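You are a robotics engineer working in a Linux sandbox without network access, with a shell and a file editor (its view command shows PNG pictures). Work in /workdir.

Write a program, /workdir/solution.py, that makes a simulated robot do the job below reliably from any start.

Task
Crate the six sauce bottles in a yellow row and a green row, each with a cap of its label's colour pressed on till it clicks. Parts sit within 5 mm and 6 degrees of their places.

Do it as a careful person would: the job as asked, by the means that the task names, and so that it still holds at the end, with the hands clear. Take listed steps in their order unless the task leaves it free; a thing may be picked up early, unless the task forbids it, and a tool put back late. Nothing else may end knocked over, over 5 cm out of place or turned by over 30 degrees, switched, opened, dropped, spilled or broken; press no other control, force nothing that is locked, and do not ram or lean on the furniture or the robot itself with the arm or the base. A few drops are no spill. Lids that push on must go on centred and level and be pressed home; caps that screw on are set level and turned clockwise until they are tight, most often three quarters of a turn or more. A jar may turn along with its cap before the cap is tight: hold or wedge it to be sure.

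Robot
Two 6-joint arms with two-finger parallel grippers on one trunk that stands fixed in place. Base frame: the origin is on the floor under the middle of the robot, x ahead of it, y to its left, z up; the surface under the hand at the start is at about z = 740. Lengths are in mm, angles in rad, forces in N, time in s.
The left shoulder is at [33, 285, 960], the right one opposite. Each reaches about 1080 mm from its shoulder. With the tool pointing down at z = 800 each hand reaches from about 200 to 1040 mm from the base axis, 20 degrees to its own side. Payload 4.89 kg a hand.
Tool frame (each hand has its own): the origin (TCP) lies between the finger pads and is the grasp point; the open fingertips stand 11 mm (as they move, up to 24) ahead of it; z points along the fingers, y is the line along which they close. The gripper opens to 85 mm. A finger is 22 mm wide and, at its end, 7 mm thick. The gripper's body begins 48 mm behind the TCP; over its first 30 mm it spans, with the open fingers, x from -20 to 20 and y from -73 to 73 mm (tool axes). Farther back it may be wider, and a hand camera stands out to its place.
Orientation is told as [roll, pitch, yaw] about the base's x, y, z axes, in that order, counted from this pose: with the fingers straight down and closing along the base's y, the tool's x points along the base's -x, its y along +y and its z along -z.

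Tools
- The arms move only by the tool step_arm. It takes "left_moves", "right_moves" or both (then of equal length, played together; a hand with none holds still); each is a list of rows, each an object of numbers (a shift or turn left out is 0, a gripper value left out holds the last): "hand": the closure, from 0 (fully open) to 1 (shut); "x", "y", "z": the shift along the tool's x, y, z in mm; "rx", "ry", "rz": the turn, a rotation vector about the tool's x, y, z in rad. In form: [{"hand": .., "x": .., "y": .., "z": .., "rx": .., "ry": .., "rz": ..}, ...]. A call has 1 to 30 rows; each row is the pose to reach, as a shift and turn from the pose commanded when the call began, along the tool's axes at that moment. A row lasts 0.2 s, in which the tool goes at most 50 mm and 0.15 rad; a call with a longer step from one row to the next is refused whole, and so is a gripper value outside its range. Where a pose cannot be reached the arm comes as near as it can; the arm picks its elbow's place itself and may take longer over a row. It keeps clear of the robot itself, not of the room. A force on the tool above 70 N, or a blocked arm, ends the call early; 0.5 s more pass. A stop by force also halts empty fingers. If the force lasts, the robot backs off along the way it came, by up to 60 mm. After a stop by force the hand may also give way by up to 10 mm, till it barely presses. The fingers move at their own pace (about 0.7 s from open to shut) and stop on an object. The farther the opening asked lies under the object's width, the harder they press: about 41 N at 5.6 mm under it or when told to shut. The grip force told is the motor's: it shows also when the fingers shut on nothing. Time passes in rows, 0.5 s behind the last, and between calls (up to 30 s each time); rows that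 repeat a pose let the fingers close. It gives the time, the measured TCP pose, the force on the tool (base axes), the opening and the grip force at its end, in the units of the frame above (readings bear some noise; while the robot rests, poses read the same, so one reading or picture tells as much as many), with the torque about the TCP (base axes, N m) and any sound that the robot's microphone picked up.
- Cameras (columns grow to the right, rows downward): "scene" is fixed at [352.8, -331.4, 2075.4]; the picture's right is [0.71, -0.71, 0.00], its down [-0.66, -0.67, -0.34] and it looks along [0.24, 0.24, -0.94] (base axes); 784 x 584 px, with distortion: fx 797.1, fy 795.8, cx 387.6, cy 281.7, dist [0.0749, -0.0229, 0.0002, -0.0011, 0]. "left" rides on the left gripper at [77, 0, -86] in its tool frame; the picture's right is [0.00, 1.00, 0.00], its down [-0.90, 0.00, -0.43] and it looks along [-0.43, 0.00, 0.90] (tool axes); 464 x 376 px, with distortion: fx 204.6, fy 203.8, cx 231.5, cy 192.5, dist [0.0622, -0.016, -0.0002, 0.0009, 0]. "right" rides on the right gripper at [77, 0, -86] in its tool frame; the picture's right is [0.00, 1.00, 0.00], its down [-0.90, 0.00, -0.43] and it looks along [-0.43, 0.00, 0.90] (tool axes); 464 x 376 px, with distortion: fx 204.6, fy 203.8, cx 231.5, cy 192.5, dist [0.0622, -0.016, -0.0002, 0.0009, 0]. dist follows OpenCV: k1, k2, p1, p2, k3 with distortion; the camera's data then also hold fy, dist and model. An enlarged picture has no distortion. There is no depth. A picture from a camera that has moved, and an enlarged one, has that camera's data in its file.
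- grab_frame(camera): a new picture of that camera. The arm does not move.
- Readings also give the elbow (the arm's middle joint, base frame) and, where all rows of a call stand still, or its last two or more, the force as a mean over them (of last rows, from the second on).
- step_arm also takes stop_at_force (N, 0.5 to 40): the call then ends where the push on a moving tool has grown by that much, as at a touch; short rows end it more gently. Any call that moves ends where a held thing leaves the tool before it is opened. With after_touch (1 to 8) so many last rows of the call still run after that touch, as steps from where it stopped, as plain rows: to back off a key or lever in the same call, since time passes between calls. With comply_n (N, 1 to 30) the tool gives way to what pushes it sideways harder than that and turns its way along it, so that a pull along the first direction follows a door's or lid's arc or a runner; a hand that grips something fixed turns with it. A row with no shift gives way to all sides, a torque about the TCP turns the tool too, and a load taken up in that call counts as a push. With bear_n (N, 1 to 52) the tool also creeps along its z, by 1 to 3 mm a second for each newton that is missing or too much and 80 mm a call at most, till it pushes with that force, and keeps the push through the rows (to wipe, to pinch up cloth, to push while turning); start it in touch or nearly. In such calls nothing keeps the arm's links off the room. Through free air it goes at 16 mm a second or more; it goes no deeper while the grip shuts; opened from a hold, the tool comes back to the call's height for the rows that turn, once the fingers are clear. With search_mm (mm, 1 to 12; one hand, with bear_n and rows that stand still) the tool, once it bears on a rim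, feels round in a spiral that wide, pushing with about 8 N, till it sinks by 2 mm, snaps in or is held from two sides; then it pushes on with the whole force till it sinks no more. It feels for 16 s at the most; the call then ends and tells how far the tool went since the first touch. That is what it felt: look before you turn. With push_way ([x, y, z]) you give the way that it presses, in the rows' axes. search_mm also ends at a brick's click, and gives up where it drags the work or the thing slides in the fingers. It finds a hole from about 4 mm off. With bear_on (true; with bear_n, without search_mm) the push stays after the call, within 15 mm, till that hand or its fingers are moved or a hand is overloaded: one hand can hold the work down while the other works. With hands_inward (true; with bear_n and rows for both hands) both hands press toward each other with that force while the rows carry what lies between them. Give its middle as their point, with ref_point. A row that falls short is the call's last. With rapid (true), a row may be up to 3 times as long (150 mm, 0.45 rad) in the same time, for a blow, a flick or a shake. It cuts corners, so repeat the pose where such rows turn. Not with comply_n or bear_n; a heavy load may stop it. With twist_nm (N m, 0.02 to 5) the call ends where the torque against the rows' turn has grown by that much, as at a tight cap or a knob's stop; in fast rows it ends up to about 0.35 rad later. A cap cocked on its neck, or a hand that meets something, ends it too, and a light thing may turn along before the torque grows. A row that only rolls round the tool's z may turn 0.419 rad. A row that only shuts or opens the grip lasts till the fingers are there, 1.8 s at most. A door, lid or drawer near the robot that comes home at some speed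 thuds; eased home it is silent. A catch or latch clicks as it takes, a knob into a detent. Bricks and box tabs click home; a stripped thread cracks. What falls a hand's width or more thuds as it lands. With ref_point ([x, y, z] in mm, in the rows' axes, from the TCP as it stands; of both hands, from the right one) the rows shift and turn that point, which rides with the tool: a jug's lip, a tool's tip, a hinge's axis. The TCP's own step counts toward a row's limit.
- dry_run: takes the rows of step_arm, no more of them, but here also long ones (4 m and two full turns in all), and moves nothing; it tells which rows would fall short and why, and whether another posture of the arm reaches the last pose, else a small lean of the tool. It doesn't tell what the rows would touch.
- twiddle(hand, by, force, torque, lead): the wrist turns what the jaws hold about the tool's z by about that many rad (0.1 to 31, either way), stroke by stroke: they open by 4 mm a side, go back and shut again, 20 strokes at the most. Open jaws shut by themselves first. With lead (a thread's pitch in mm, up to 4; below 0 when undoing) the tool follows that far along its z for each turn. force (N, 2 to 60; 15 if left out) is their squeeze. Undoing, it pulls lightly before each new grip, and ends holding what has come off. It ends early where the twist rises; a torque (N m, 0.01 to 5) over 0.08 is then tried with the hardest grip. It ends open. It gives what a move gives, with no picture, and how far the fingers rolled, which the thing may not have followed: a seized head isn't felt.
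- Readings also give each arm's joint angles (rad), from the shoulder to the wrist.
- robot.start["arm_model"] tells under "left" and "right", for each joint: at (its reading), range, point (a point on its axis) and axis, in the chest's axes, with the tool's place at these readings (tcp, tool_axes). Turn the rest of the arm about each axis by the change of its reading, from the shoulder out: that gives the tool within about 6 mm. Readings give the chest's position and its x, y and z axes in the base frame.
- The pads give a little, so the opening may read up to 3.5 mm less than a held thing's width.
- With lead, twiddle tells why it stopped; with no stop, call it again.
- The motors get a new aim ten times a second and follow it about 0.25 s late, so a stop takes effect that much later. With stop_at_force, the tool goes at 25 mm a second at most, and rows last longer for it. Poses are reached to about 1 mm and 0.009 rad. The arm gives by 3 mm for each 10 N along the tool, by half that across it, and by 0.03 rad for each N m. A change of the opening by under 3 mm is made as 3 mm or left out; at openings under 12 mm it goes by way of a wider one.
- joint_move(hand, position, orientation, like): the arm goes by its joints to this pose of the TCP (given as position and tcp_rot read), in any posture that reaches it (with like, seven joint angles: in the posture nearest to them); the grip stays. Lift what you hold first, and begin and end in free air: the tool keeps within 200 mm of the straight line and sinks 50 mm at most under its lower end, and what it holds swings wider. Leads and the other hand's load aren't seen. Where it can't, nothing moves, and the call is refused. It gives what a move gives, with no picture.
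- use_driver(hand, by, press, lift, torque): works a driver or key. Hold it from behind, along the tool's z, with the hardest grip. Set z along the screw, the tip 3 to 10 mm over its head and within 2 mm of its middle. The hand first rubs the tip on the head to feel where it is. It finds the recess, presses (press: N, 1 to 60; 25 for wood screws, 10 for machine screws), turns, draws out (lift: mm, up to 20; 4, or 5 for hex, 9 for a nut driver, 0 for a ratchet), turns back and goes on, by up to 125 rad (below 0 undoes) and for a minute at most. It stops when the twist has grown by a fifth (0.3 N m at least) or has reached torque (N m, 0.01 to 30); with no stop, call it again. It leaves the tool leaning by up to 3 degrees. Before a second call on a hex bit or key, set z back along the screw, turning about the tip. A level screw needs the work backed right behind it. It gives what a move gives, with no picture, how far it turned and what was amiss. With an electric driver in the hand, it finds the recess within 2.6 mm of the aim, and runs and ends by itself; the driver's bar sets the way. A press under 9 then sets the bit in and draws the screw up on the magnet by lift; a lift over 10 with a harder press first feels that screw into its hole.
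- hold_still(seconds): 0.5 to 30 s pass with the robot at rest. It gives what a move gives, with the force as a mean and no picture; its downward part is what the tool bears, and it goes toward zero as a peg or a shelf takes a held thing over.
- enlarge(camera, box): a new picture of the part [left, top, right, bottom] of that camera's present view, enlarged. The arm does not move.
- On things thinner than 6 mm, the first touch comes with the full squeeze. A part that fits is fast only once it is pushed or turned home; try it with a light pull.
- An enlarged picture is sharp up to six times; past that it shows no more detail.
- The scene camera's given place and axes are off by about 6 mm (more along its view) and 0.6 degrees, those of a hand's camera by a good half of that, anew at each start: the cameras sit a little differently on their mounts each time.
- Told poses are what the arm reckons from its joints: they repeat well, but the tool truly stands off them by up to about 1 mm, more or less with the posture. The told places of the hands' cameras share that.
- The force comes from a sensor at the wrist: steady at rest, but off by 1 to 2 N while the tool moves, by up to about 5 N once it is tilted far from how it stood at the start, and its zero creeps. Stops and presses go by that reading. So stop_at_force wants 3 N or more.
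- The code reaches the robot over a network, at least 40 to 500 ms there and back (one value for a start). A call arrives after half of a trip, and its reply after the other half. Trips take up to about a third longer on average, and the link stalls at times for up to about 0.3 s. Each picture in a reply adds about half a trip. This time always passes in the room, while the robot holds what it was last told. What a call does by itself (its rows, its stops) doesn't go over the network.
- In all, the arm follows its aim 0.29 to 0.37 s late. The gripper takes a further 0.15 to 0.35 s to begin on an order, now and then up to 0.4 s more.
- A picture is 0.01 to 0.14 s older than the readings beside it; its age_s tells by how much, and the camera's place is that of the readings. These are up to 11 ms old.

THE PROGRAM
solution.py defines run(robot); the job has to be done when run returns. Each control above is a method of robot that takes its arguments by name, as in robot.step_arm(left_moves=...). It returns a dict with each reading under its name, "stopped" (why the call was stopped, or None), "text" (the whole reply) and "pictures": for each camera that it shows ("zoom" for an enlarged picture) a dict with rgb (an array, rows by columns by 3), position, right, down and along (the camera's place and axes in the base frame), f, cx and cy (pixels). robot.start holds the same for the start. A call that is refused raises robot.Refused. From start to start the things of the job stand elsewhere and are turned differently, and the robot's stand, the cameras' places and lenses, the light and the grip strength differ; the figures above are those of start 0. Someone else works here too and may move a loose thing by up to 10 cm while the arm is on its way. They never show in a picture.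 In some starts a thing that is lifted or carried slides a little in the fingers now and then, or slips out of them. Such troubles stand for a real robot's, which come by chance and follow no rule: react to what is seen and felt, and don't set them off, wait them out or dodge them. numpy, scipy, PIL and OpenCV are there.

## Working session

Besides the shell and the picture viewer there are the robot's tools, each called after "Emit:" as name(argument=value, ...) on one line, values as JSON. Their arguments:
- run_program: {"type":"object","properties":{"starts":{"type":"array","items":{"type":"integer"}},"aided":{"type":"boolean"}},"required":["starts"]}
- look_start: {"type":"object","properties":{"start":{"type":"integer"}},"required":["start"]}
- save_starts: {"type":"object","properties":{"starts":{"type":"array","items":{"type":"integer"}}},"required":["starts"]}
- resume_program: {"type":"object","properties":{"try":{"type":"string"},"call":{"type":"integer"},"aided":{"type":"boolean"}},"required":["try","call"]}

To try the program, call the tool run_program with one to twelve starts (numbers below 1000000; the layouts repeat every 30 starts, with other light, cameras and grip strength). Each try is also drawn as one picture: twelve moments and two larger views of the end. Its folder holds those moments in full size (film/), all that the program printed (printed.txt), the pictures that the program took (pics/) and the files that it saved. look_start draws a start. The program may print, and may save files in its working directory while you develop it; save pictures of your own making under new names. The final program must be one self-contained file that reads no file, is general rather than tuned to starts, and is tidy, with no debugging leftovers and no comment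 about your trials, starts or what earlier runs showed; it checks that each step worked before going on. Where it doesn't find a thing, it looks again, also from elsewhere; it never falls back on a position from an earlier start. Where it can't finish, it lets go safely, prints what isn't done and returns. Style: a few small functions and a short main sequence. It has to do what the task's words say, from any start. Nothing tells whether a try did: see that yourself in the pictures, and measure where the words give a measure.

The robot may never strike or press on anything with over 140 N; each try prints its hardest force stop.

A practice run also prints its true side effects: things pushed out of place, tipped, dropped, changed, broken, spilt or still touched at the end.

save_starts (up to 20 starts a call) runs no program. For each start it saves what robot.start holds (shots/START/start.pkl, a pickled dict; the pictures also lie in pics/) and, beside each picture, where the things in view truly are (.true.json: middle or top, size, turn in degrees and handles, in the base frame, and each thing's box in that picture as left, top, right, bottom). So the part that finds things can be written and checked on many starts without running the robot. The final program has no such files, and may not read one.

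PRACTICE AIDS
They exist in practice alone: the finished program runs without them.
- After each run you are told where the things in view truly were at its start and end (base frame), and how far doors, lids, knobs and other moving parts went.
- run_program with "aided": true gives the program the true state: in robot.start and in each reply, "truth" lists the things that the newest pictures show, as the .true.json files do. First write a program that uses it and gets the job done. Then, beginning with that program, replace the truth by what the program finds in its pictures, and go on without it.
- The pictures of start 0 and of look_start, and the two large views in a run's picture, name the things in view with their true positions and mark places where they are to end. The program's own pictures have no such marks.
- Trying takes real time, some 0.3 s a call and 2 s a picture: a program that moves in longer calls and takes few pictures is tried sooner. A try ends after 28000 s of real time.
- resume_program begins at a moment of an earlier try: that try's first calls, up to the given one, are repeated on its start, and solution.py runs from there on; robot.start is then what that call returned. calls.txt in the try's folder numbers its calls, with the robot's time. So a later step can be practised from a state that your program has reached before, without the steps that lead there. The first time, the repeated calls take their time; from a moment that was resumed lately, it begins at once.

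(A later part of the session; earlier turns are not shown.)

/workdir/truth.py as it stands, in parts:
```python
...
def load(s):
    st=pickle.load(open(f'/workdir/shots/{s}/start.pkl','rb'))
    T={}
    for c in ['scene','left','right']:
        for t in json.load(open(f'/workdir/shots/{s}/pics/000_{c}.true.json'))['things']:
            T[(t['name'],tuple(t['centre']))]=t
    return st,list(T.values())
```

Emit:
run_program(starts=[6], aided=true)

```text
start 6: the program ran to its end; ended at 22 s after 18 calls; force stops 0; side effects: none; picture: runs/005_start6/film.png
truly, at the start (base frame, mm): bottle crate middle [692.0, 56.0, 781.0], turned -23.0 degrees; yellow label sauce bottle middle [471.0, 150.0, 830.0], turned -94.0 degrees; yellow label sauce bottle middle [773.0, -312.0, 830.0], turned 107.0 degrees; yellow label sauce bottle middle [632.0, 264.0, 830.0], turned -47.0 degrees; green label sauce bottle middle [438.0, -167.0, 830.0], turned 24.0 degrees; green label sauce bottle middle [727.0, 339.0, 830.0], turned -99.0 degrees; green label sauce bottle middle [677.0, -120.0, 830.0], turned 178.0 degrees; yellow bottle cap middle [745.0, 237.0, 748.0], turned -131.0 degrees; yellow bottle cap middle [485.0, 269.0, 748.0], turned 8.0 degrees; yellow bottle cap middle [461.0, 33.0, 748.0], turned 5.0 degrees; green bottle cap middle [507.0, -58.0, 748.0], turned 30.0 degrees; green bottle cap middle [666.0, 436.0, 748.0], turned -152.0 degrees; green bottle cap middle [695.0, -258.0, 748.0], turned -28.0 degrees; leaflet middle [963.0, -5.0, 873.0], turned -89.0 degrees
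truly, at the end (base frame, mm): bottle crate middle [692.0, 56.0, 781.0], turned -23.0 degrees; yellow label sauce bottle middle [471.0, 150.0, 830.0], turned -94.0 degrees; yellow label sauce bottle middle [773.0, -312.0, 830.0], turned 107.0 degrees; yellow label sauce bottle middle [632.0, 263.0, 830.0], turned -44.0 degrees; green label sauce bottle middle [438.0, -167.0, 830.0], turned 24.0 degrees; green label sauce bottle middle [727.0, 339.0, 830.0], turned -99.0 degrees; green label sauce bottle middle [677.0, -120.0, 830.0], turned 178.0 degrees; yellow bottle cap middle [745.0, 237.0, 748.0], turned -131.0 degrees; yellow bottle cap middle [485.0, 269.0, 748.0], turned 8.0 degrees; yellow bottle cap middle [461.0, 33.0, 748.0], turned 5.0 degrees; green bottle cap middle [507.0, -58.0, 748.0], turned 30.0 degrees; green bottle cap middle [666.0, 436.0, 748.0], turned -152.0 degrees; green bottle cap middle [695.0, -258.0, 748.0], turned -28.0 degrees; leaflet middle [963.0, -5.0, 873.0], turned -89.0 degrees
eft_mean force: [-0.46, 0.2, -4.8]
left_moment: [-0.03, -0.03, -0.02]
left_opening: 27.3
left_finger_force: 28.7
left_joint angles: [0.038, 0.293, 0.0, 1.712, 2.0, 1.571, 0.035]
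left_elbow: [181.9, 408.0, 1366.9]
right_position: [647.7, -207.4, 1019.6]
right_tcp_rot: [0.0, -0.002, -0.002]
right_ft_force: [-0.3, -0.1, -0.4]
right_mean force: [-0.28, 0.01, -0.4]
right_moment: [0.02, -0.05, 0.0]
right_opening: 85.3
right_finger_force: 0.1
right_joint angles: [0.131, 0.314, 0.0, 1.52, 1.836, 1.571, 0.133]
right_elbow: [190.2, -395.7, 1364.0]
left joints allow a turn about the tool's z of: [2.967, -2.967]
chest position: [0.1, -0.1, 960.0]
chest axes: [[1.0, 0.0, -0.0001], [0.0, 1.0, 0.0], [0.0001, 0.0, 1.0]]
zoom left [130, 60, 330, 260] 0.9853396415710449 {'position': array([ 555.7,  264.4, 1047. ]), 'right': array([3.e-03, 1.e+00, 8.e-04]), 'down': array([ 0.9047, -0.003 ,  0.4261]), 'along': array([ 4.261e-01, -6.000e-04, -9.047e-01]), 'f': 394.2, 'cx': 235.0, 'cy': 250.4, 'age_s': 0.017, 'rgb': (380, 464, 3)}
move left [632. 264. 915.] -> [632.6, 263.7, 922.3] [-0.005, -0.001, 0.005] [-0.3, 0.0, -4.0] 26.9 28.7 stopped in row 3 (left hand): the force on the tool changed by as much as was asked; the commanded pose now lies on the row's line, as far along as the tool got t 18.5 real 2.8 []
time_s: 18.5
left_position: [632.6, 263.7, 922.3]
left_tcp_rot: [-0.005, -0.001, 0.005]
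left_ft_force: [-0.3, 0.0, -4.0]
left_moment: [-0.01, -0.06, 0.01]
left_opening: 26.9
left_finger_force: 28.7
left_joint angles: [0.037, 0.332, 0.0, 1.766, 2.101, 1.566, 0.042]
left_elbow: [197.9, 408.0, 1361.8]
right_position: [647.8, -207.4, 1019.6]
right_tcp_rot: [0.0, -0.002, -0.002]
right_ft_force: [-0.1, -0.5, -1.0]
right_moment: [0.08, -0.02, -0.01]
right_opening: 85.3
right_finger_force: 0.0
right_joint angles: [0.131, 0.314, 0.0, 1.52, 1.836, 1.571, 0.133]
right_elbow: [190.2, -395.7, 1364.0]
left joints allow a turn about the tool's z of: [2.967, -2.967]
chest position: [0.1, -0.1, 960.0]
chest axes: [[1.0, 0.0, -0.0002], [0.0, 1.0, -0.0001], [0.0002, 0.0001, 1.0]]
stopped in row 3 (left hand): the force on the tool changed by as much as was asked; the commanded pose now lies on the row's line, as far along as the tool got
move left [632.6 263.7 922.3] -> [632.7, 263.4, 922.2] [0.002, -0.009, -0.004] [0.0, 0.0, -0.1] 59.2 0.1 None t 20.1 real 1.1 []
move left [ 632.  264. 1000.] -> [631.9, 264.4, 1000.1] [-0.002, 0.011, 0.005] [0.0, 0.2, -0.3] 59.2 0.0 None t 21.6 real 0.8 []
```

```bash
cd /workdir; grep -E "^move|mean|stopped" runs/005_start6/printed.txt | cut -c1-200; ls runs/005_start6 runs/005_start6/pics; cat > mont.py <<'E'
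import sys
from PIL import Image
def mont(files,out,cols=3,scale=1):
    ims=[Image.open(f).convert('RGB') if isinstance(f,str) else Image.fromarray(f) for f in files]
    if scale!=1: ims=[i.resize((int(i.width*scale),int(i.height*scale)),Image.LANCZOS) for i in ims]
    w=max(i.width for i in ims);h=max(i.height for i in ims)
    m=Image.new('RGB',(w*cols,h*(-(-len(ims)//cols))))
    for k,i in enumerate(ims): m.paste(i,((k%cols)*w,(k//cols)*h))
    m.save(out)
if __name__=='__main__': mont(sys.argv[4:],sys.argv[1],int(sys.argv[2]),float(sys.argv[3]))
E
python3 mont.py v/a.png 2 1 runs/005_start6/pics/00[23]_zoom.png; python3 mont.py v/b.png 3 1.3 $(ls runs/005_start6/pics/*_zoom.png | tail -3)
```

```text
move left [ 560  120 1000] -> [560.2, 120.2, 999.6] [0.0, -0.003, -0.002] [-0.7, 0.7, -0.3] 85.3 0.1 None t 3.2 real 1.0 []
0.5782701969146729 taken ['stopped', 'text', 'taken', 'truth', 'pictures']
move left [700  60 960] -> [699.9, 60.2, 960.2] [0.002, 0.0, -0.401] [-0.2, 0.6, -0.4] 85.3 0.2 None t 5.4 real 0.9 []
move left [ 632.  264. 1000.] -> [631.1, 264.0, 999.5] [-0.001, 0.003, 0.007] [0.1, 0.2, 0.1] 85.3 0.0 None t 8.0 real 1.1 []
move left [632. 264. 960.] -> [632.5, 264.0, 960.1] [-0.002, 0.003, -0.004] [-0.3, 0.4, 0.0] 59.2 0.1 None t 9.9 real 0.9 []
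move left [632. 264. 920.] -> [631.3, 263.6, 920.2] [0.0, -0.007, -0.004] [-0.4, 0.1, 0.0] 59.2 0.1 None t 12.0 real 1.3 []
move left [632. 264. 920.] -> [632.8, 264.2, 920.2] [0.002, 0.003, 0.005] [0.5, 0.0, 0.7] 27.3 28.8 None t 13.7 real 1.4 []
move left [632. 264. 960.] -> [631.8, 264.5, 959.6] [0.0, 0.003, -0.004] [-0.2, 0.2, -5.3] 27.3 28.7 None t 15.5 real 1.8 []
left_mean force: [-0.46, 0.2, -4.8]
right_mean force: [-0.28, 0.01, -0.4]
move left [632. 264. 915.] -> [632.6, 263.7, 922.3] [-0.005, -0.001, 0.005] [-0.3, 0.0, -4.0] 26.9 28.7 stopped in row 3 (left hand): the force on the tool changed by as much as was asked; the command
stopped in row 3 (left hand): the force on the tool changed by as much as was asked; the commanded pose now lies on the row's line, as far along as the tool got
move left [632.6 263.7 922.3] -> [632.7, 263.4, 922.2] [0.002, -0.009, -0.004] [0.0, 0.0, -0.1] 59.2 0.1 None t 20.1 real 1.1 []
move left [ 632.  264. 1000.] -> [631.9, 264.4, 1000.1] [-0.002, 0.011, 0.005] [0.0, 0.2, -0.3] 59.2 0.0 None t 21.6 real 0.8 []
runs/005_start6:
calls.txt
film
film.png
pics
printed.txt
solution.py
zooms.pkl

runs/005_start6/pics:
000_left.json
000_left.png
000_right.json
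000_right.png
000_scene.json
000_scene.png
001_zoom.json
001_zoom.png
002_zoom.json
002_zoom.png
003_zoom.json
003_zoom.png
005_left.json
005_left.png
008_zoom.json
008_zoom.png
011_left.json
011_left.png
012_zoom.json
012_zoom.png
018_zoom.json
018_zoom.png
```

View /workdir/v/a.png

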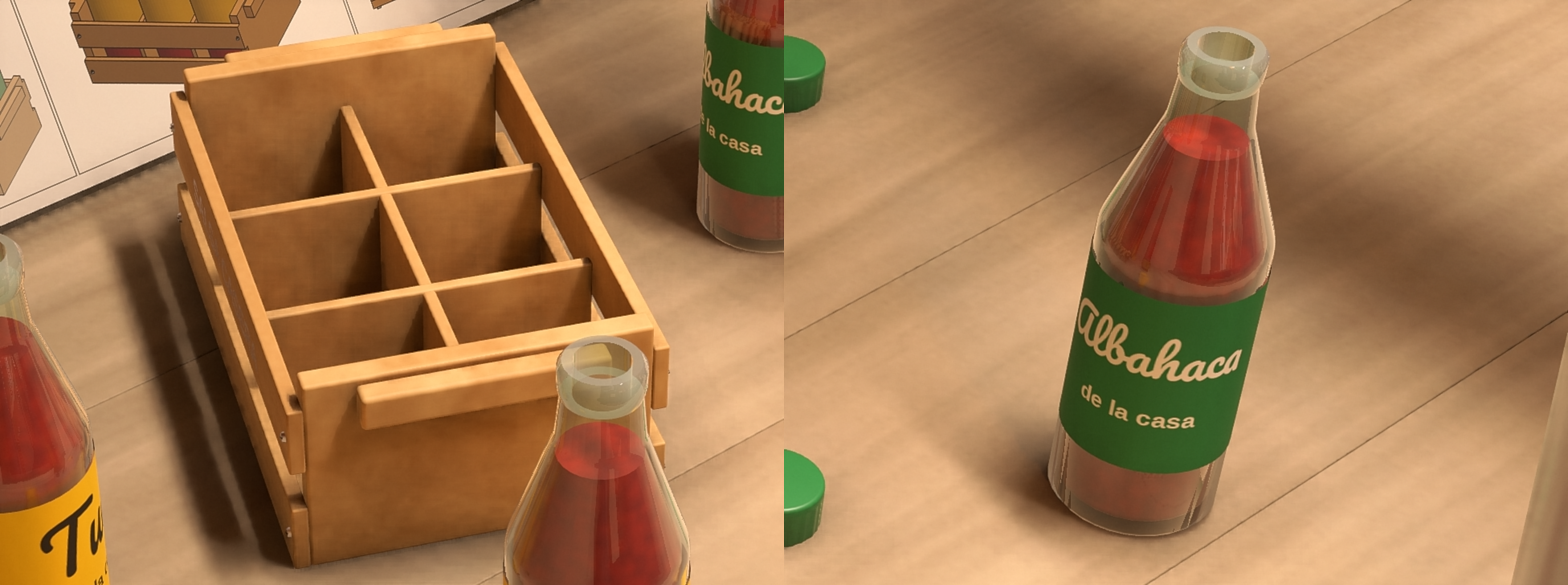

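View /workdir/v/b.png

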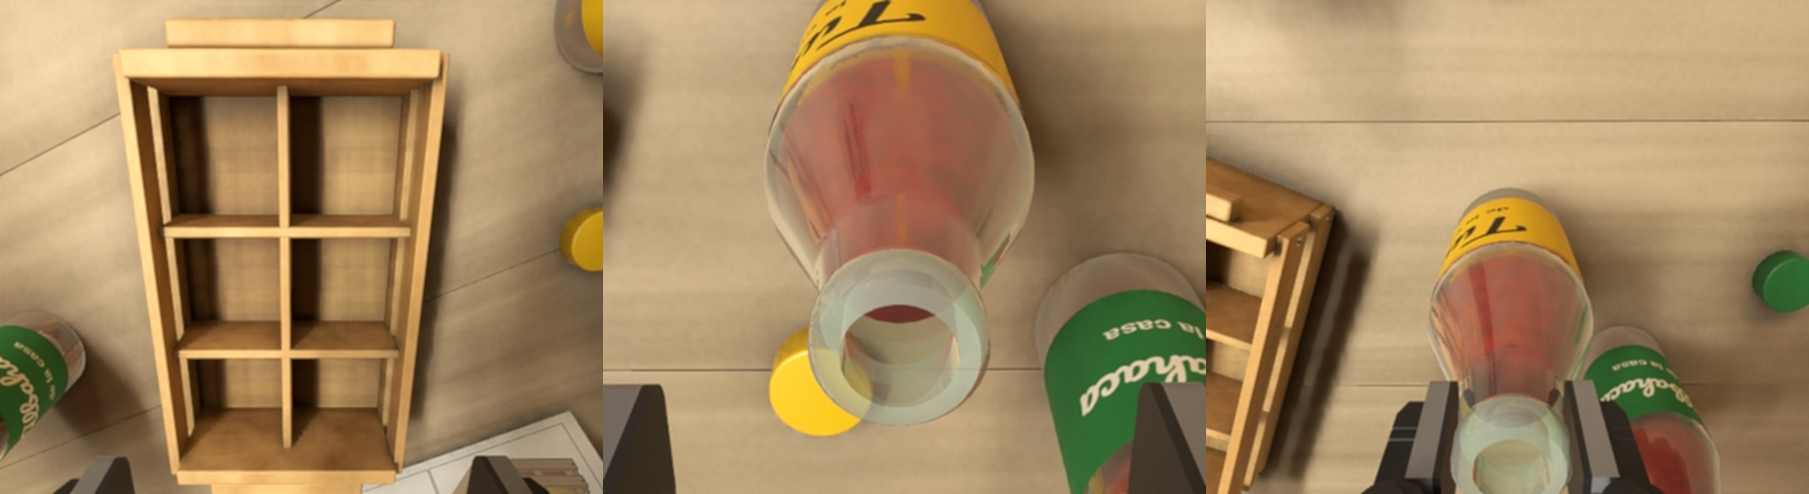

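```bash
cd /workdir; cat > base.py <<'E'
import time, pickle
import numpy as np
from scipy.spatial.transform import Rotation as Rot
DOWN=np.diag([-1.,1,-1])
def ori(yaw,lean=0): return Rot.from_euler('ZY',[yaw,-lean]).as_matrix()@DOWN
class H:
    def __init__(s,robot):
        s.r=robot; s.last=robot.start; s.cmd={h:s.pose(h) for h in ('left','right')}
    def pose(s,h): return np.array(s.last[h+'_position']),Rot.from_euler('xyz',s.last[h+'_tcp_rot']).as_matrix()@DOWN
    def move(s,h,p,R=None,grip=None,step=45,hold=0,**kw):
        p0,R0=s.cmd[h]; p=np.array(p,float)
        R=R0 if R is None else R
        d=R0.T@(p-p0); w=Rot.from_matrix(R0.T@R).as_rotvec()
        n=int(max(1,np.ceil(np.linalg.norm(d)/step),np.ceil(np.linalg.norm(w)/.14)))
        rows=[]
        for i in list(range(1,n+1))+[n]*hold:
            r=dict(zip(['x','y','z','rx','ry','rz'],map(float,np.r_[d,w]*i/n)))
            if grip is not None: r['hand']=grip
            rows.append(r)
        t=time.time()
        s.last=s.r.step_arm(**{h+'_moves':rows},**kw)
        q,Q=s.pose(h)
        s.cmd[h]=(p,R)
        if s.last['stopped']:
            f=np.clip((q-p0)@(p-p0)/max(1e-6,(p-p0)@(p-p0)),0,1); s.cmd[h]=(p0+f*(p-p0),R0@Rot.from_rotvec(w*f).as_matrix())
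        print('move',h,np.round(p,1),'err',np.round(q-p,1),np.round(Rot.from_matrix(Q@R.T).as_rotvec()*1000),s.last[h+'_ft_force'],s.last[h+'_moment'],s.last[h+'_opening'],s.last[h+'_finger_force'],s.last['stopped'],'t',s.last['time_s'])
        return s.last
def project(c,P):
    q=np.asarray(P,float)-c['position']; z=q@c['along']; x=q@c['right']/z; y=q@c['down']/z
    k=c.get('dist',np.zeros(5)); r2=x*x+y*y; f=1+k[0]*r2+k[1]*r2*r2
    return np.stack([c['cx']+c['f']*(x*f+2*k[2]*x*y+k[3]*(r2+2*x*x)),c['cy']+c.get('fy',c['f'])*(y*f+k[2]*(r2+2*y*y)+2*k[3]*x*y)],-1)
E
cat base.py > solution.py; cat >> solution.py <<'E'
def run(robot):
    h=H(robot); T=robot.start['truth']; T=T if isinstance(T,list) else T['things']
    out=[]
    def shot(cam,P=None,tag=''):
        c=robot.grab_frame(camera=cam)['pictures'][cam]; out.append(dict(cam=cam,pic=c,pose=h.pose(cam),tag=tag))
        if P is not None:
            uv=project(c,P); box=np.r_[np.maximum(uv.min(0),0),np.minimum(uv.max(0),[463,375])]
            z=robot.enlarge(camera=cam,box=[int(b) for b in box])['pictures']['zoom']; out.append(dict(cam=cam,pic=z,pose=h.pose(cam),tag=tag+'zoom'))
    cr=[t for t in T if 'crate' in t['name']][0]; c=np.array(cr['centre']); a=np.radians(cr['yaw'])
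    P=np.array([[x,y,z] for x in(-130,130) for y in(-85,85) for z in(-41,41)])@Rot.from_euler('z',a).as_matrix().T+c
    r=robot.dry_run(left_moves=[dict(x=-400.,y=-400.)]); print(r)
    for hand,s in(('right',-1),('left',1)):
        for yaw in(-1.2,0,1.2):
            y=yaw-s*.5
            h.move(hand,[c[0]-15*np.cos(y),c[1]-15*np.sin(y),1000],ori(y,0)); shot(hand,P,'crate')
        for i in range(6):
            h.move(hand,h.cmd[hand][0]+[0,0,-3 if i<4 else 0],hold=i%2*3)
        h.last=robot.hold_still(seconds=2); print(h.pose(hand)[0]-h.cmd[hand][0],Rot.from_matrix(h.pose(hand)[1]@h.cmd[hand][1].T).as_rotvec())
        h.move(hand,h.cmd[hand][0]+[0,0,30],step=5)
        h.move(hand,h.cmd[hand][0]+[1,0,0]);h.move(hand,h.cmd[hand][0]+[1,0,0]);h.move(hand,h.cmd[hand][0]+[1,0,0])
        for t in T:
            p=np.array(t['centre'])
            if 'cap' in t['name'] and p[0]<700 and p[1]*s>0:
                h.move(hand,[p[0]+20,p[1],1000],ori(0)); shot(hand,p+np.array([[x,y,0] for x in(-50,50) for y in(-50,50)]),'cap')
        h.move(hand,[450,s*380,1150],ori(0)); shot(hand)
    pickle.dump((out,T),open('shots.pkl','wb'))
E
```

```text
(no output)
```

Emit:
run_program(starts=[0,1], aided=true)

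```text
start 0: the program ran to its end; ended at 72 s after 60 calls; force stops 0; side effects: none; picture: runs/006_start0/film.png
truly, at the start (base frame, mm): bottle crate middle [752.0, -21.0, 781.0], turned -14.0 degrees; yellow label sauce bottle middle [760.0, 387.0, 830.0], turned 141.0 degrees; yellow label sauce bottle middle [759.0, -189.0, 830.0], turned -141.0 degrees; yellow label sauce bottle middle [711.0, 187.0, 830.0], turned -3.0 degrees; green label sauce bottle middle [565.0, -335.0, 830.0], turned 119.0 degrees; green label sauce bottle middle [838.0, 198.0, 830.0], turned 84.0 degrees; green label sauce bottle middle [742.0, -315.0, 830.0], turned 179.0 degrees; yellow bottle cap middle [505.0, 109.0, 748.0], turned -52.0 degrees; yellow bottle cap middle [548.0, -180.0, 748.0], turned 2.0 degrees; yellow bottle cap middle [648.0, -206.0, 748.0], turned -5.0 degrees; green bottle cap middle [489.0, 30.0, 748.0], turned -40.0 degrees; green bottle cap middle [577.0, -117.0, 748.0], turned -159.0 degrees; green bottle cap middle [833.0, -293.0, 748.0], turned -153.0 degrees
truly, at the end (base frame, mm): bottle crate middle [752.0, -21.0, 781.0], turned -14.0 degrees; yellow label sauce bottle middle [760.0, 387.0, 830.0], turned 141.0 degrees; yellow label sauce bottle middle [759.0, -189.0, 830.0], turned -141.0 degrees; yellow label sauce bottle middle [711.0, 187.0, 830.0], turned -3.0 degrees; green label sauce bottle middle [565.0, -335.0, 830.0], turned 119.0 degrees; green label sauce bottle middle [838.0, 198.0, 830.0], turned 84.0 degrees; green label sauce bottle middle [742.0, -315.0, 830.0], turned 179.0 degrees; yellow bottle cap middle [505.0, 109.0, 748.0], turned -52.0 degrees; yellow bottle cap middle [548.0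, -180.0, 748.0], turned 2.0 degrees; yellow bottle cap middle [648.0, -206.0, 748.0], turned -5.0 degrees; green bottle cap middle [489.0, 30.0, 748.0], turned -40.0 degrees; green bottle cap middle [577.0, -117.0, 748.0], turned -159.0 degrees; green bottle cap middle [833.0, -293.0, 748.0], turned -153.0 degrees
-4. -2.] [0.3, -0.3, -0.2] [0.06, 0.04, 0.02] 85.2 0.1 None t 30.0
move right [ 668. -206. 1000.] err [-0.4  0.2 -0.3] [0. 0. 0.] [0.1, 0.0, 0.0] [0.0, 0.0, 0.02] 85.2 0.1 None t 32.1
move right [ 597. -117. 1000.] err [-0.4  0.   0. ] [-2. -3. -0.] [0.2, -0.9, -0.1] [0.14, 0.01, 0.0] 85.2 0.1 None t 34.2
move right [ 450. -380. 1150.] err [-0.4  0.4 -0.2] [ 2. -5.  0.] [0.5, -0.5, 0.3] [0.08, 0.06, 0.01] 85.2 0.1 None t 37.3
move left [ 753.9   -6.1 1000. ] err [-1.  0. -1.] [0. 0. 0.] [0.0, 1.1, -0.7] [-0.17, 0.02, 0.01] 85.2 0.1 None t 41.0
move left [ 738.8  -13.8 1000. ] err [-0.2  0.6 -0.2] [-0. -1. -1.] [1.0, 1.7, -0.2] [-0.23, 0.15, 0.01] 85.2 0.1 None t 44.4
move left [ 740.5  -30.7 1000. ] err [-0.2  0.1 -0.2] [-0. -3.  2.] [-0.2, 1.9, 0.0] [-0.26, -0.03, -0.01] 85.2 0.0 None t 47.6
move left [740.5 -30.7 997. ] err [-0.2  0.2 -0.6] [-0. -3. -0.] [-0.2, 1.4, -0.4] [-0.19, -0.02, 0.0] 85.2 0.1 None t 49.4
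move left [740.5 -30.7 994. ] err [-0.4  0.3 -0.3] [-0. -3. -0.] [0.5, 1.2, 0.3] [-0.18, 0.06, 0.01] 85.2 0.1 None t 51.0
move left [740.5 -30.7 991. ] err [-0.2  0.5 -0.3] [-0. -3. -0.] [0.2, 0.9, 0.4] [-0.12, 0.03, 0.01] 85.2 0.1 None t 52.1
move left [740.5 -30.7 988. ] err [-0.   0.4 -0.5] [-0. -3. -0.] [0.1, 0.8, 0.4] [-0.1, 0.01, 0.02] 85.2 0.0 None t 53.7
move left [740.5 -30.7 988. ] err [-0.   0.4 -0.5] [-0. -3. -0.] [0.3, 0.9, 0.8] [-0.13, 0.04, 0.01] 85.2 0.1 None t 54.8
move left [740.5 -30.7 988. ] err [-0.   0.4 -0.5] [-0. -3. -0.] [0.3, 1.0, 0.3] [-0.15, 0.05, 0.01] 85.2 0.1 None t 56.5
[-0.02736719  0.36326531 -0.5       ] [-2.41248920e-04 -2.81811881e-03 -2.00000000e-06]
move left [ 740.5  -30.7 1018. ] err [-0.5  0.5 -0.4] [-0. -3. -0.] [-0.4, 1.2, -0.7] [-0.17, -0.07, -0.01] 85.2 0.1 None t 61.2
move left [ 741.5  -30.7 1018. ] err [-0.1  0.5 -0.7] [-0. -3. -0.] [-0.1, 1.0, -0.5] [-0.15, -0.02, 0.0] 85.2 0.1 None t 62.3
move left [ 742.5  -30.7 1018. ] err [ 0.1  0.3 -0.2] [-0. -3. -0.] [-0.6, 1.8, 0.9] [-0.27, -0.08, 0.0] 85.2 0.0 None t 63.3
move left [ 743.5  -30.7 1018. ] err [ 0.1  0.3 -0.2] [-0. -3. -0.] [-0.5, 2.0, -0.1] [-0.29, -0.08, 0.0] 85.2 0.0 None t 64.4
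move left [ 525.  109. 1000.] err [-0.3  0.6 -0.2] [2. 2. 4.] [0.9, 1.2, -0.5] [-0.16, 0.13, 0.01] 85.2 0.1 None t 66.6
move left [ 509.   30. 1000.] err [-0.5 -0.2  0. ] [ 4. -2.  3.] [-0.2, 1.5, -0.1] [-0.22, -0.01, 0.01] 85.2 0.0 None t 68.5
move left [ 450.  380. 1150.] err [-0.7 -0.2  0.6] [0. 0. 3.] [-0.2, 1.1, -0.9] [-0.14, -0.04, 0.0] 85.2 0.0 None t 71.8

start 1: the program ran to its end; ended at 89 s after 57 calls; force stops 0; side effects: none; picture: runs/006_start1/film.png
truly, at the start (base frame, mm): bottle crate middle [657.0, -94.0, 781.0], turned -90.0 degrees; yellow label sauce bottle middle [736.0, 117.0, 830.0], turned 139.0 degrees; yellow label sauce bottle middle [540.0, -299.0, 830.0], turned -160.0 degrees; yellow label sauce bottle middle [865.0, 235.0, 830.0], turned -58.0 degrees; green label sauce bottle middle [507.0, -198.0, 830.0], turned -45.0 degrees; green label sauce bottle middle [635.0, 101.0, 830.0], turned 86.0 degrees; green label sauce bottle middle [658.0, -323.0, 830.0], turned 19.0 degrees; yellow bottle cap middle [661.0, 240.0, 748.0], turned -95.0 degrees; yellow bottle cap middle [535.0, -14.0, 748.0], turned 97.0 degrees; yellow bottle cap middle [772.0, -293.0, 748.0], turned 157.0 degrees; green bottle cap middle [445.0, -338.0, 748.0], turned 134.0 degrees; green bottle cap middle [798.0, -138.0, 748.0], turned -22.0 degrees; green bottle cap middle [445.0, -53.0, 748.0], turned -146.0 degrees
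truly, at the end (base frame, mm): bottle crate middle [657.0, -94.0, 781.0], turned -90.0 degrees; yellow label sauce bottle middle [736.0, 117.0, 830.0], turned 139.0 degrees; yellow label sauce bottle middle [540.0, -299.0, 830.0], turned -160.0 degrees; yellow label sauce bottle middle [865.0, 235.0, 830.0], turned -58.0 degrees; green label sauce bottle middle [507.0, -198.0, 830.0], turned -45.0 degrees; green label sauce bottle middle [635.0, 101.0, 830.0], turned 86.0 degrees; green label sauce bottle middle [658.0, -323.0, 830.0], turned 19.0 degrees; yellow bottle cap middle [661.0, 240.0, 748.0], turned -95.0 degrees; yellow bottle cap middle [535.0, -14.0, 748.0], turned 97.0 degrees; yellow bottle cap middle [772.0, -293.0, 748.0], turned 157.0 degrees; green bottle cap middle [445.0, -338.0, 748.0], turned 134.0 degrees; green bottle cap middle [798.0, -138.0, 748.0], turned -22.0 degrees; green bottle cap middle [445.0, -53.0, 748.0], turned -146.0 degrees
.7, -0.1, 0.0] [0.01, -0.09, -0.01] 85.3 0.2 None t 33.4
move right [ 555.  -14. 1000.] err [-0.7  0.1  0.1] [ 4. -2. -3.] [-0.6, -0.2, 0.2] [0.04, -0.09, -0.01] 85.3 0.0 None t 37.1
move right [ 465. -338. 1000.] err [-0.4 -0.2 -0.3] [ 7. -3. -2.] [-0.7, -0.3, 0.0] [0.04, -0.11, 0.0] 85.3 0.0 None t 41.1
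move right [ 465.  -53. 1000.] err [-0.7 -0.1 -0.1] [-0. -2. -2.] [-0.7, 0.1, -0.5] [-0.01, -0.13, -0.02] 85.3 0.0 None t 45.0
move right [ 450. -380. 1150.] err [-0.9  0.1  0. ] [ 7. -3. -2.] [-0.4, -0.1, -0.1] [0.01, -0.06, -0.01] 85.3 0.0 None t 49.2
move left [ 658.9  -79.1 1000. ] err [ 0.2 -0.3  0.1] [2. 6. 0.] [0.0, 1.1, 0.3] [-0.18, -0.01, 0.0] 85.3 0.1 None t 53.6
move left [ 643.8  -86.8 1000. ] err [-0.3 -0.1  0.4] [-1.  0.  1.] [0.0, 0.2, 0.6] [-0.02, -0.01, 0.01] 85.3 0.0 None t 57.8
move left [ 645.5 -103.7 1000. ] err [0.2 0.2 0.1] [0. 0. 2.] [-0.2, 0.5, 0.3] [-0.08, -0.04, 0.0] 85.3 0.0 None t 62.0
move left [ 645.5 -103.7  997. ] err [0.4 0.2 0. ] [ 0.  0. -2.] [-0.3, 0.0, 0.8] [-0.02, -0.06, 0.02] 85.3 0.0 None t 64.7
move left [ 645.5 -103.7  994. ] err [ 0.3 -0.2  0. ] [ 0.  0. -2.] [-0.5, 0.4, 0.7] [-0.06, -0.08, 0.01] 85.3 0.0 None t 66.6
move left [ 645.5 -103.7  991. ] err [0.4 0.1 0.1] [ 0.  0. -2.] [0.1, 0.4, 1.2] [-0.07, -0.01, 0.01] 85.3 0.1 None t 67.9
move left [ 645.5 -103.7  988. ] err [ 0.2 -0.   0. ] [ 0.  0. -2.] [-0.4, 0.5, 0.5] [-0.08, -0.08, 0.02] 85.3 0.1 None t 69.8
move left [ 645.5 -103.7  988. ] err [ 0.2 -0.   0. ] [ 0.  0. -2.] [-0.3, 0.6, 0.6] [-0.09, -0.07, 0.03] 85.3 0.0 None t 71.0
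move left [ 645.5 -103.7  988. ] err [ 0.2 -0.   0.1] [ 0.  0. -2.] [-0.5, 0.5, 0.6] [-0.06, -0.09, 0.03] 85.3 0.0 None t 72.9
[0.17263281 0.06326531 0.1       ] [ 0.     0.    -0.002]
move left [ 645.5 -103.7 1018. ] err [ 0.2 -0.6  0.3] [ 0.  0. -2.] [-0.3, 0.1, 0.5] [-0.01, -0.05, -0.01] 85.3 0.1 None t 78.2
move left [ 646.5 -103.7 1018. ] err [ 0.3 -0.5  0.6] [ 0.  0. -2.] [-0.4, 0.3, 0.4] [-0.05, -0.07, 0.01] 85.3 0.0 None t 79.5
move left [ 647.5 -103.7 1018. ] err [ 0.2 -0.   0.3] [ 0.  0. -2.] [-0.4, 0.2, 0.5] [-0.03, -0.07, 0.0] 85.3 0.1 None t 80.8
move left [ 648.5 -103.7 1018. ] err [ 0.2 -0.   0.4] [ 0.  0. -2.] [-0.5, 0.3, 0.6] [-0.05, -0.08, -0.01] 85.3 0.0 None t 82.0
move left [ 681.  240. 1000.] err [-0.6  0.   0.1] [-7.  2.  0.] [-0.3, 0.9, 0.7] [-0.12, -0.06, 0.01] 85.3 0.1 None t 84.7
move left [ 450.  380. 1150.] err [-0.2  0.1 -0.5] [-3. -3.  2.] [-0.1, 0.6, 0.4] [-0.08, -0.02, -0.01] 85.3 0.0 None t 88.6
```

```bash
cd /workdir; head -c 900 runs/006_start0/printed.txt; echo; grep "^move" runs/006_start0/printed.txt | head -4 | cut -c1-150; python3 -c "
import pickle
from mont import mont
o,T=pickle.load(open('runs/006_start0/shots.pkl','rb'))
o1,T=pickle.load(open('runs/006_start1/shots.pkl','rb'))
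print([(s['cam'],s['tag']) for s in o])
mont([s['pic']['rgb'] for s in o[:12]+o1[6:10]],'v/a.png',4,1)
"
```

```text
{'stopped': None, 'text': 'left hand would fall short: row 1 (row 1: joint 3 at its end (1 is at the shoulder); short by 222.0 mm and 0.0 rad; no clear posture reaches the last pose from here)', 'left hand would fall short': 'row 1 (row 1: joint 3 at its end (1 is at the shoulder); short by 222.0 mm and 0.0 rad; no clear posture reaches the last pose from here)', 'truth': [{'name': 'bottle crate', 'centre': [752.0, -21.0, 781.0], 'size': [233.0, 139.0, 82.0], 'yaw': -14.0, 'tilt': 0, 'foot_top_z': [740.0, 822.0]}, {'name': 'yellow label sauce bottle', 'centre': [760.0, 387.0, 830.0], 'size': [57.0, 57.0, 180.0], 'yaw': 141.0, 'tilt': 0, 'foot_top_z': [740.0, 920.0]}, {'name': 'yellow label sauce bottle', 'centre': [759.0, -189.0, 830.0], 'size': [57.0, 57.0, 180.0], 'yaw': -141.0, 'tilt': 0, 'foot_top_z': [740.0, 920.0]}, {'name': 'yellow label sauce bottle', 'centre': [711.0, 187.0, 830
move right [ 740.5  -11.3 1000. ] err [-0.2 -0.1  0. ] [1. 2. 0.] [0.1, -0.4, 0.0] [0.06, -0.02, 0.01] 85.2 0.0 None t 3.2
move right [ 738.8  -28.2 1000. ] err [ 0.5 -0.3 -0.3] [ 1.  3. -1.] [0.2, 0.3, -0.6] [-0.03, 0.01, 0.0] 85.2 0.1 None t 6.5
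move right [ 753.9  -35.9 1000. ] err [ 0.1 -0.1 -0.1] [-1.  4. -2.] [0.6, 0.0, -0.1] [0.01, 0.07, 0.01] 85.2 0.1 None t 9.8
move right [753.9 -35.9 997. ] err [-0.1 -0.4 -0.3] [-1.  4. -4.] [0.3, -0.1, 0.5] [0.02, 0.03, 0.0] 85.2 0.1 None t 11.5
[('right', 'crate'), ('right', 'cratezoom'), ('right', 'crate'), ('right', 'cratezoom'), ('right', 'crate'), ('right', 'cratezoom'), ('right', 'cap'), ('right', 'capzoom'), ('right', 'cap'), ('right', 'capzoom'), ('right', 'cap'), ('right', 'capzoom'), ('right', ''), ('left', 'crate'), ('left', 'cratezoom'), ('left', 'crate'), ('left', 'cratezoom'), ('left', 'crate'), ('left', 'cratezoom'), ('left', 'cap'), ('left', 'capzoom'), ('left', 'cap'), ('left', 'capzoom'), ('left', '')]
```

View /workdir/v/a.png

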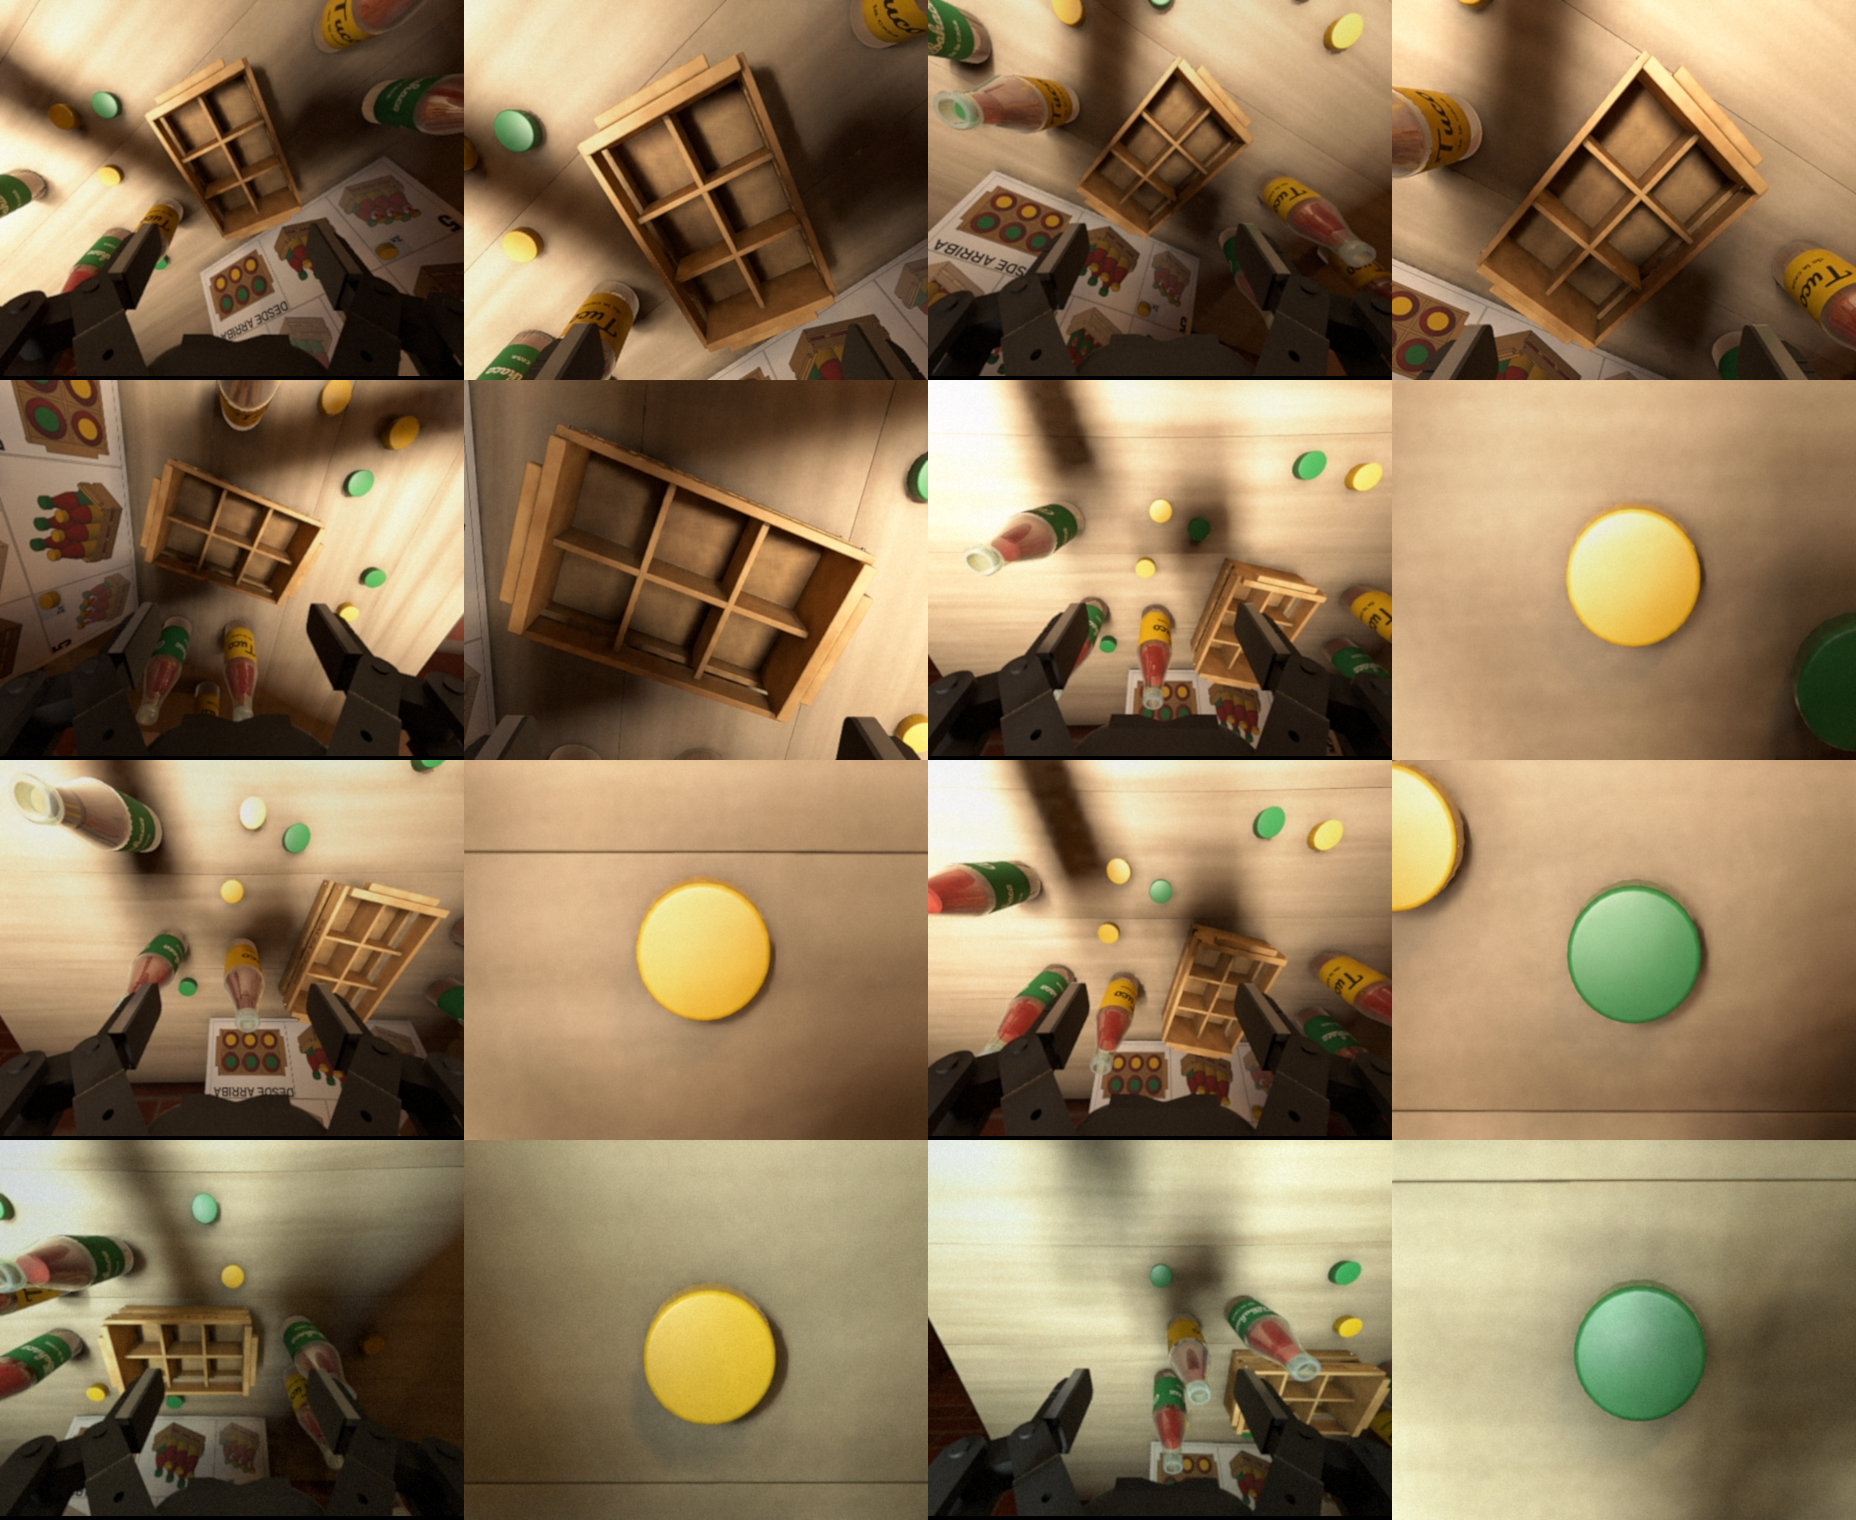

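```bash
cd /workdir; cat > fitcrate.py <<'E'
import pickle,cv2,sys,numpy as np
from base import *
from scipy.optimize import least_squares
from scipy.ndimage import map_coordinates
from mont import mont
names='ui uo w zi vi vo zs L d t zd uc vc zc'.split()
g0=np.array([96,105,63,82,63,69,74,105,32.5,2,58,116.5,43,76.])
def segs(g):
    ui,uo,w,zi,vi,vo,zs,L,d,t,zd,uc,vc,zc=g
    S=[]
    for s in(1,-1):
        S+=[[(s*ui,-55,zi),(s*ui,55,zi)],[(s*uo,-55,zi),(s*uo,55,zi)],[(-90,s*vi,zs),(90,s*vi,zs)],[(-90,s*vo,zs),(90,s*vo,zs)],[(s*uc,-35,zc),(s*uc,35,zc)],
            [(-85,s*t,zd),(85,s*t,zd)],[(s*d+t,-52,zd),(s*d+t,52,zd)],[(s*d-t,-52,zd),(s*d-t,52,zd)]]
    return np.array(S,float)
def pts(g):
    S=segs(g); f=np.linspace(0,1,16)[None,:,None]
    P=S[:,:1]*(1-f)+S[:,1:]*f; D=(S[:,1:]-S[:,:1])+0*f
    return P.reshape(-1,3),(D/np.linalg.norm(D,axis=2,keepdims=True)).reshape(-1,3)
def corr(c,e):
    A=np.c_[c['right'],c['down'],c['along']]; B=A@Rot.from_rotvec(e[3:]/1000).as_matrix()
    return dict(c,position=c['position']+A@e[:3],right=B[:,0],down=B[:,1],along=B[:,2])
V=[];x0=[]
for k,run in enumerate(['006_start0','006_start1']):
    o,T=pickle.load(open(f'runs/{run}/shots.pkl','rb')); cr=[t for t in T if 'crate' in t['name']][0]
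    x0+=[*cr['centre'][:2],cr['yaw']]+[0]*12
    for s in o:
        if s['tag']=='cratezoom': V.append((k,s['cam']=='left',s['pic'],cv2.GaussianBlur(np.log(s['pic']['rgb'].astype(np.float32)+15),(0,0),.8)))
x=np.r_[x0,g0]
def proj(x,v,off=0):
    k,l,c,_=v; q=x[15*k:15*k+15]; P,D=pts(x[30:])
    return project(corr(c,q[3+6*l:9+6*l]),(P+D*off)@Rot.from_euler('z',q[2],degrees=True).as_matrix().T+[q[0],q[1],740])
for it,(rng,free) in enumerate([(12,0),(10,0),(8,0),(8,0),(6,1),(5,1),(4,1),(4,1),(3,1),(3,1),(2.5,1),(2.5,1)]):
    obs=[]
    for v in V:
        a=proj(x,v);t=proj(x,v,1)-a;n=t[:,::-1]*[1,-1]/np.linalg.norm(t,axis=1,keepdims=True)
        s=np.arange(-rng-.5,rng+.51,.25);Q=a[:,None]+n[:,None]*s[None,:,None]
        I=np.stack([map_coordinates(v[3][...,ch],[Q[...,1],Q[...,0]],order=1,mode='nearest') for ch in range(3)],-1)
        G=np.linalg.norm(I[:,4:]-I[:,:-4],axis=2)*np.exp(-(s[2:-2]/rng)**2/2);j=G.argmax(1)
        obs.append((a+n*s[2:-2][j][:,None],n,np.minimum(G.max(1)/.1,1)*(j>0)*(j<G.shape[1]-1)))
    def res(y): return np.concatenate([((proj(y,v)-o[0])*o[1]).sum(1)*o[2] for v,o in zip(V,obs)]+[(y[30:]-g0)*(.05 if free else 10),(y[:30]-x0)*np.tile([1,1,1]+[.2]*12,2)])
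    x=least_squares(res,x,loss='cauchy',f_scale=rng/5).x
print(np.round(x[:30].reshape(2,15),1));print(dict(zip(names,np.round(x[30:],1).tolist())),np.median(np.abs(res(x))))
ims=[]
for v in V[::2]:
    im=cv2.resize(v[2]['rgb'],None,fx=1.4,fy=1.4,interpolation=cv2.INTER_CUBIC)
    for p in (proj(x,v)+.5)*1.4-.5: cv2.circle(im,tuple(np.round(p*16).astype(int)),12,(0,80,255),-1,cv2.LINE_AA,4)
    ims.append(im)
mont(ims,'v/a.png',3)
E
python3 fitcrate.py
```

```text
[[ 7.529e+02 -2.150e+01 -1.390e+01 -1.300e+00  1.900e+00  3.200e+00
  -5.000e+00 -7.000e-01  6.000e-01  2.800e+00  5.000e-01  8.700e+00
   7.900e+00 -1.000e+00 -4.500e+00]
 [ 6.565e+02 -9.350e+01 -9.020e+01 -1.500e+00 -8.000e-01 -8.000e-01
   1.800e+00 -3.500e+00 -2.600e+00 -4.600e+00 -4.700e+00  5.400e+00
  -2.400e+00 -4.900e+00  1.400e+00]]
{'ui': 96.3, 'uo': 96.3, 'w': 63.0, 'zi': 79.8, 'vi': 63.3, 'vo': 63.3, 'zs': 69.7, 'L': 105.0, 'd': 34.2, 't': 0.0, 'zd': 47.0, 'uc': 115.5, 'vc': 43.0, 'zc': 78.4} 0.25870099477341846
```

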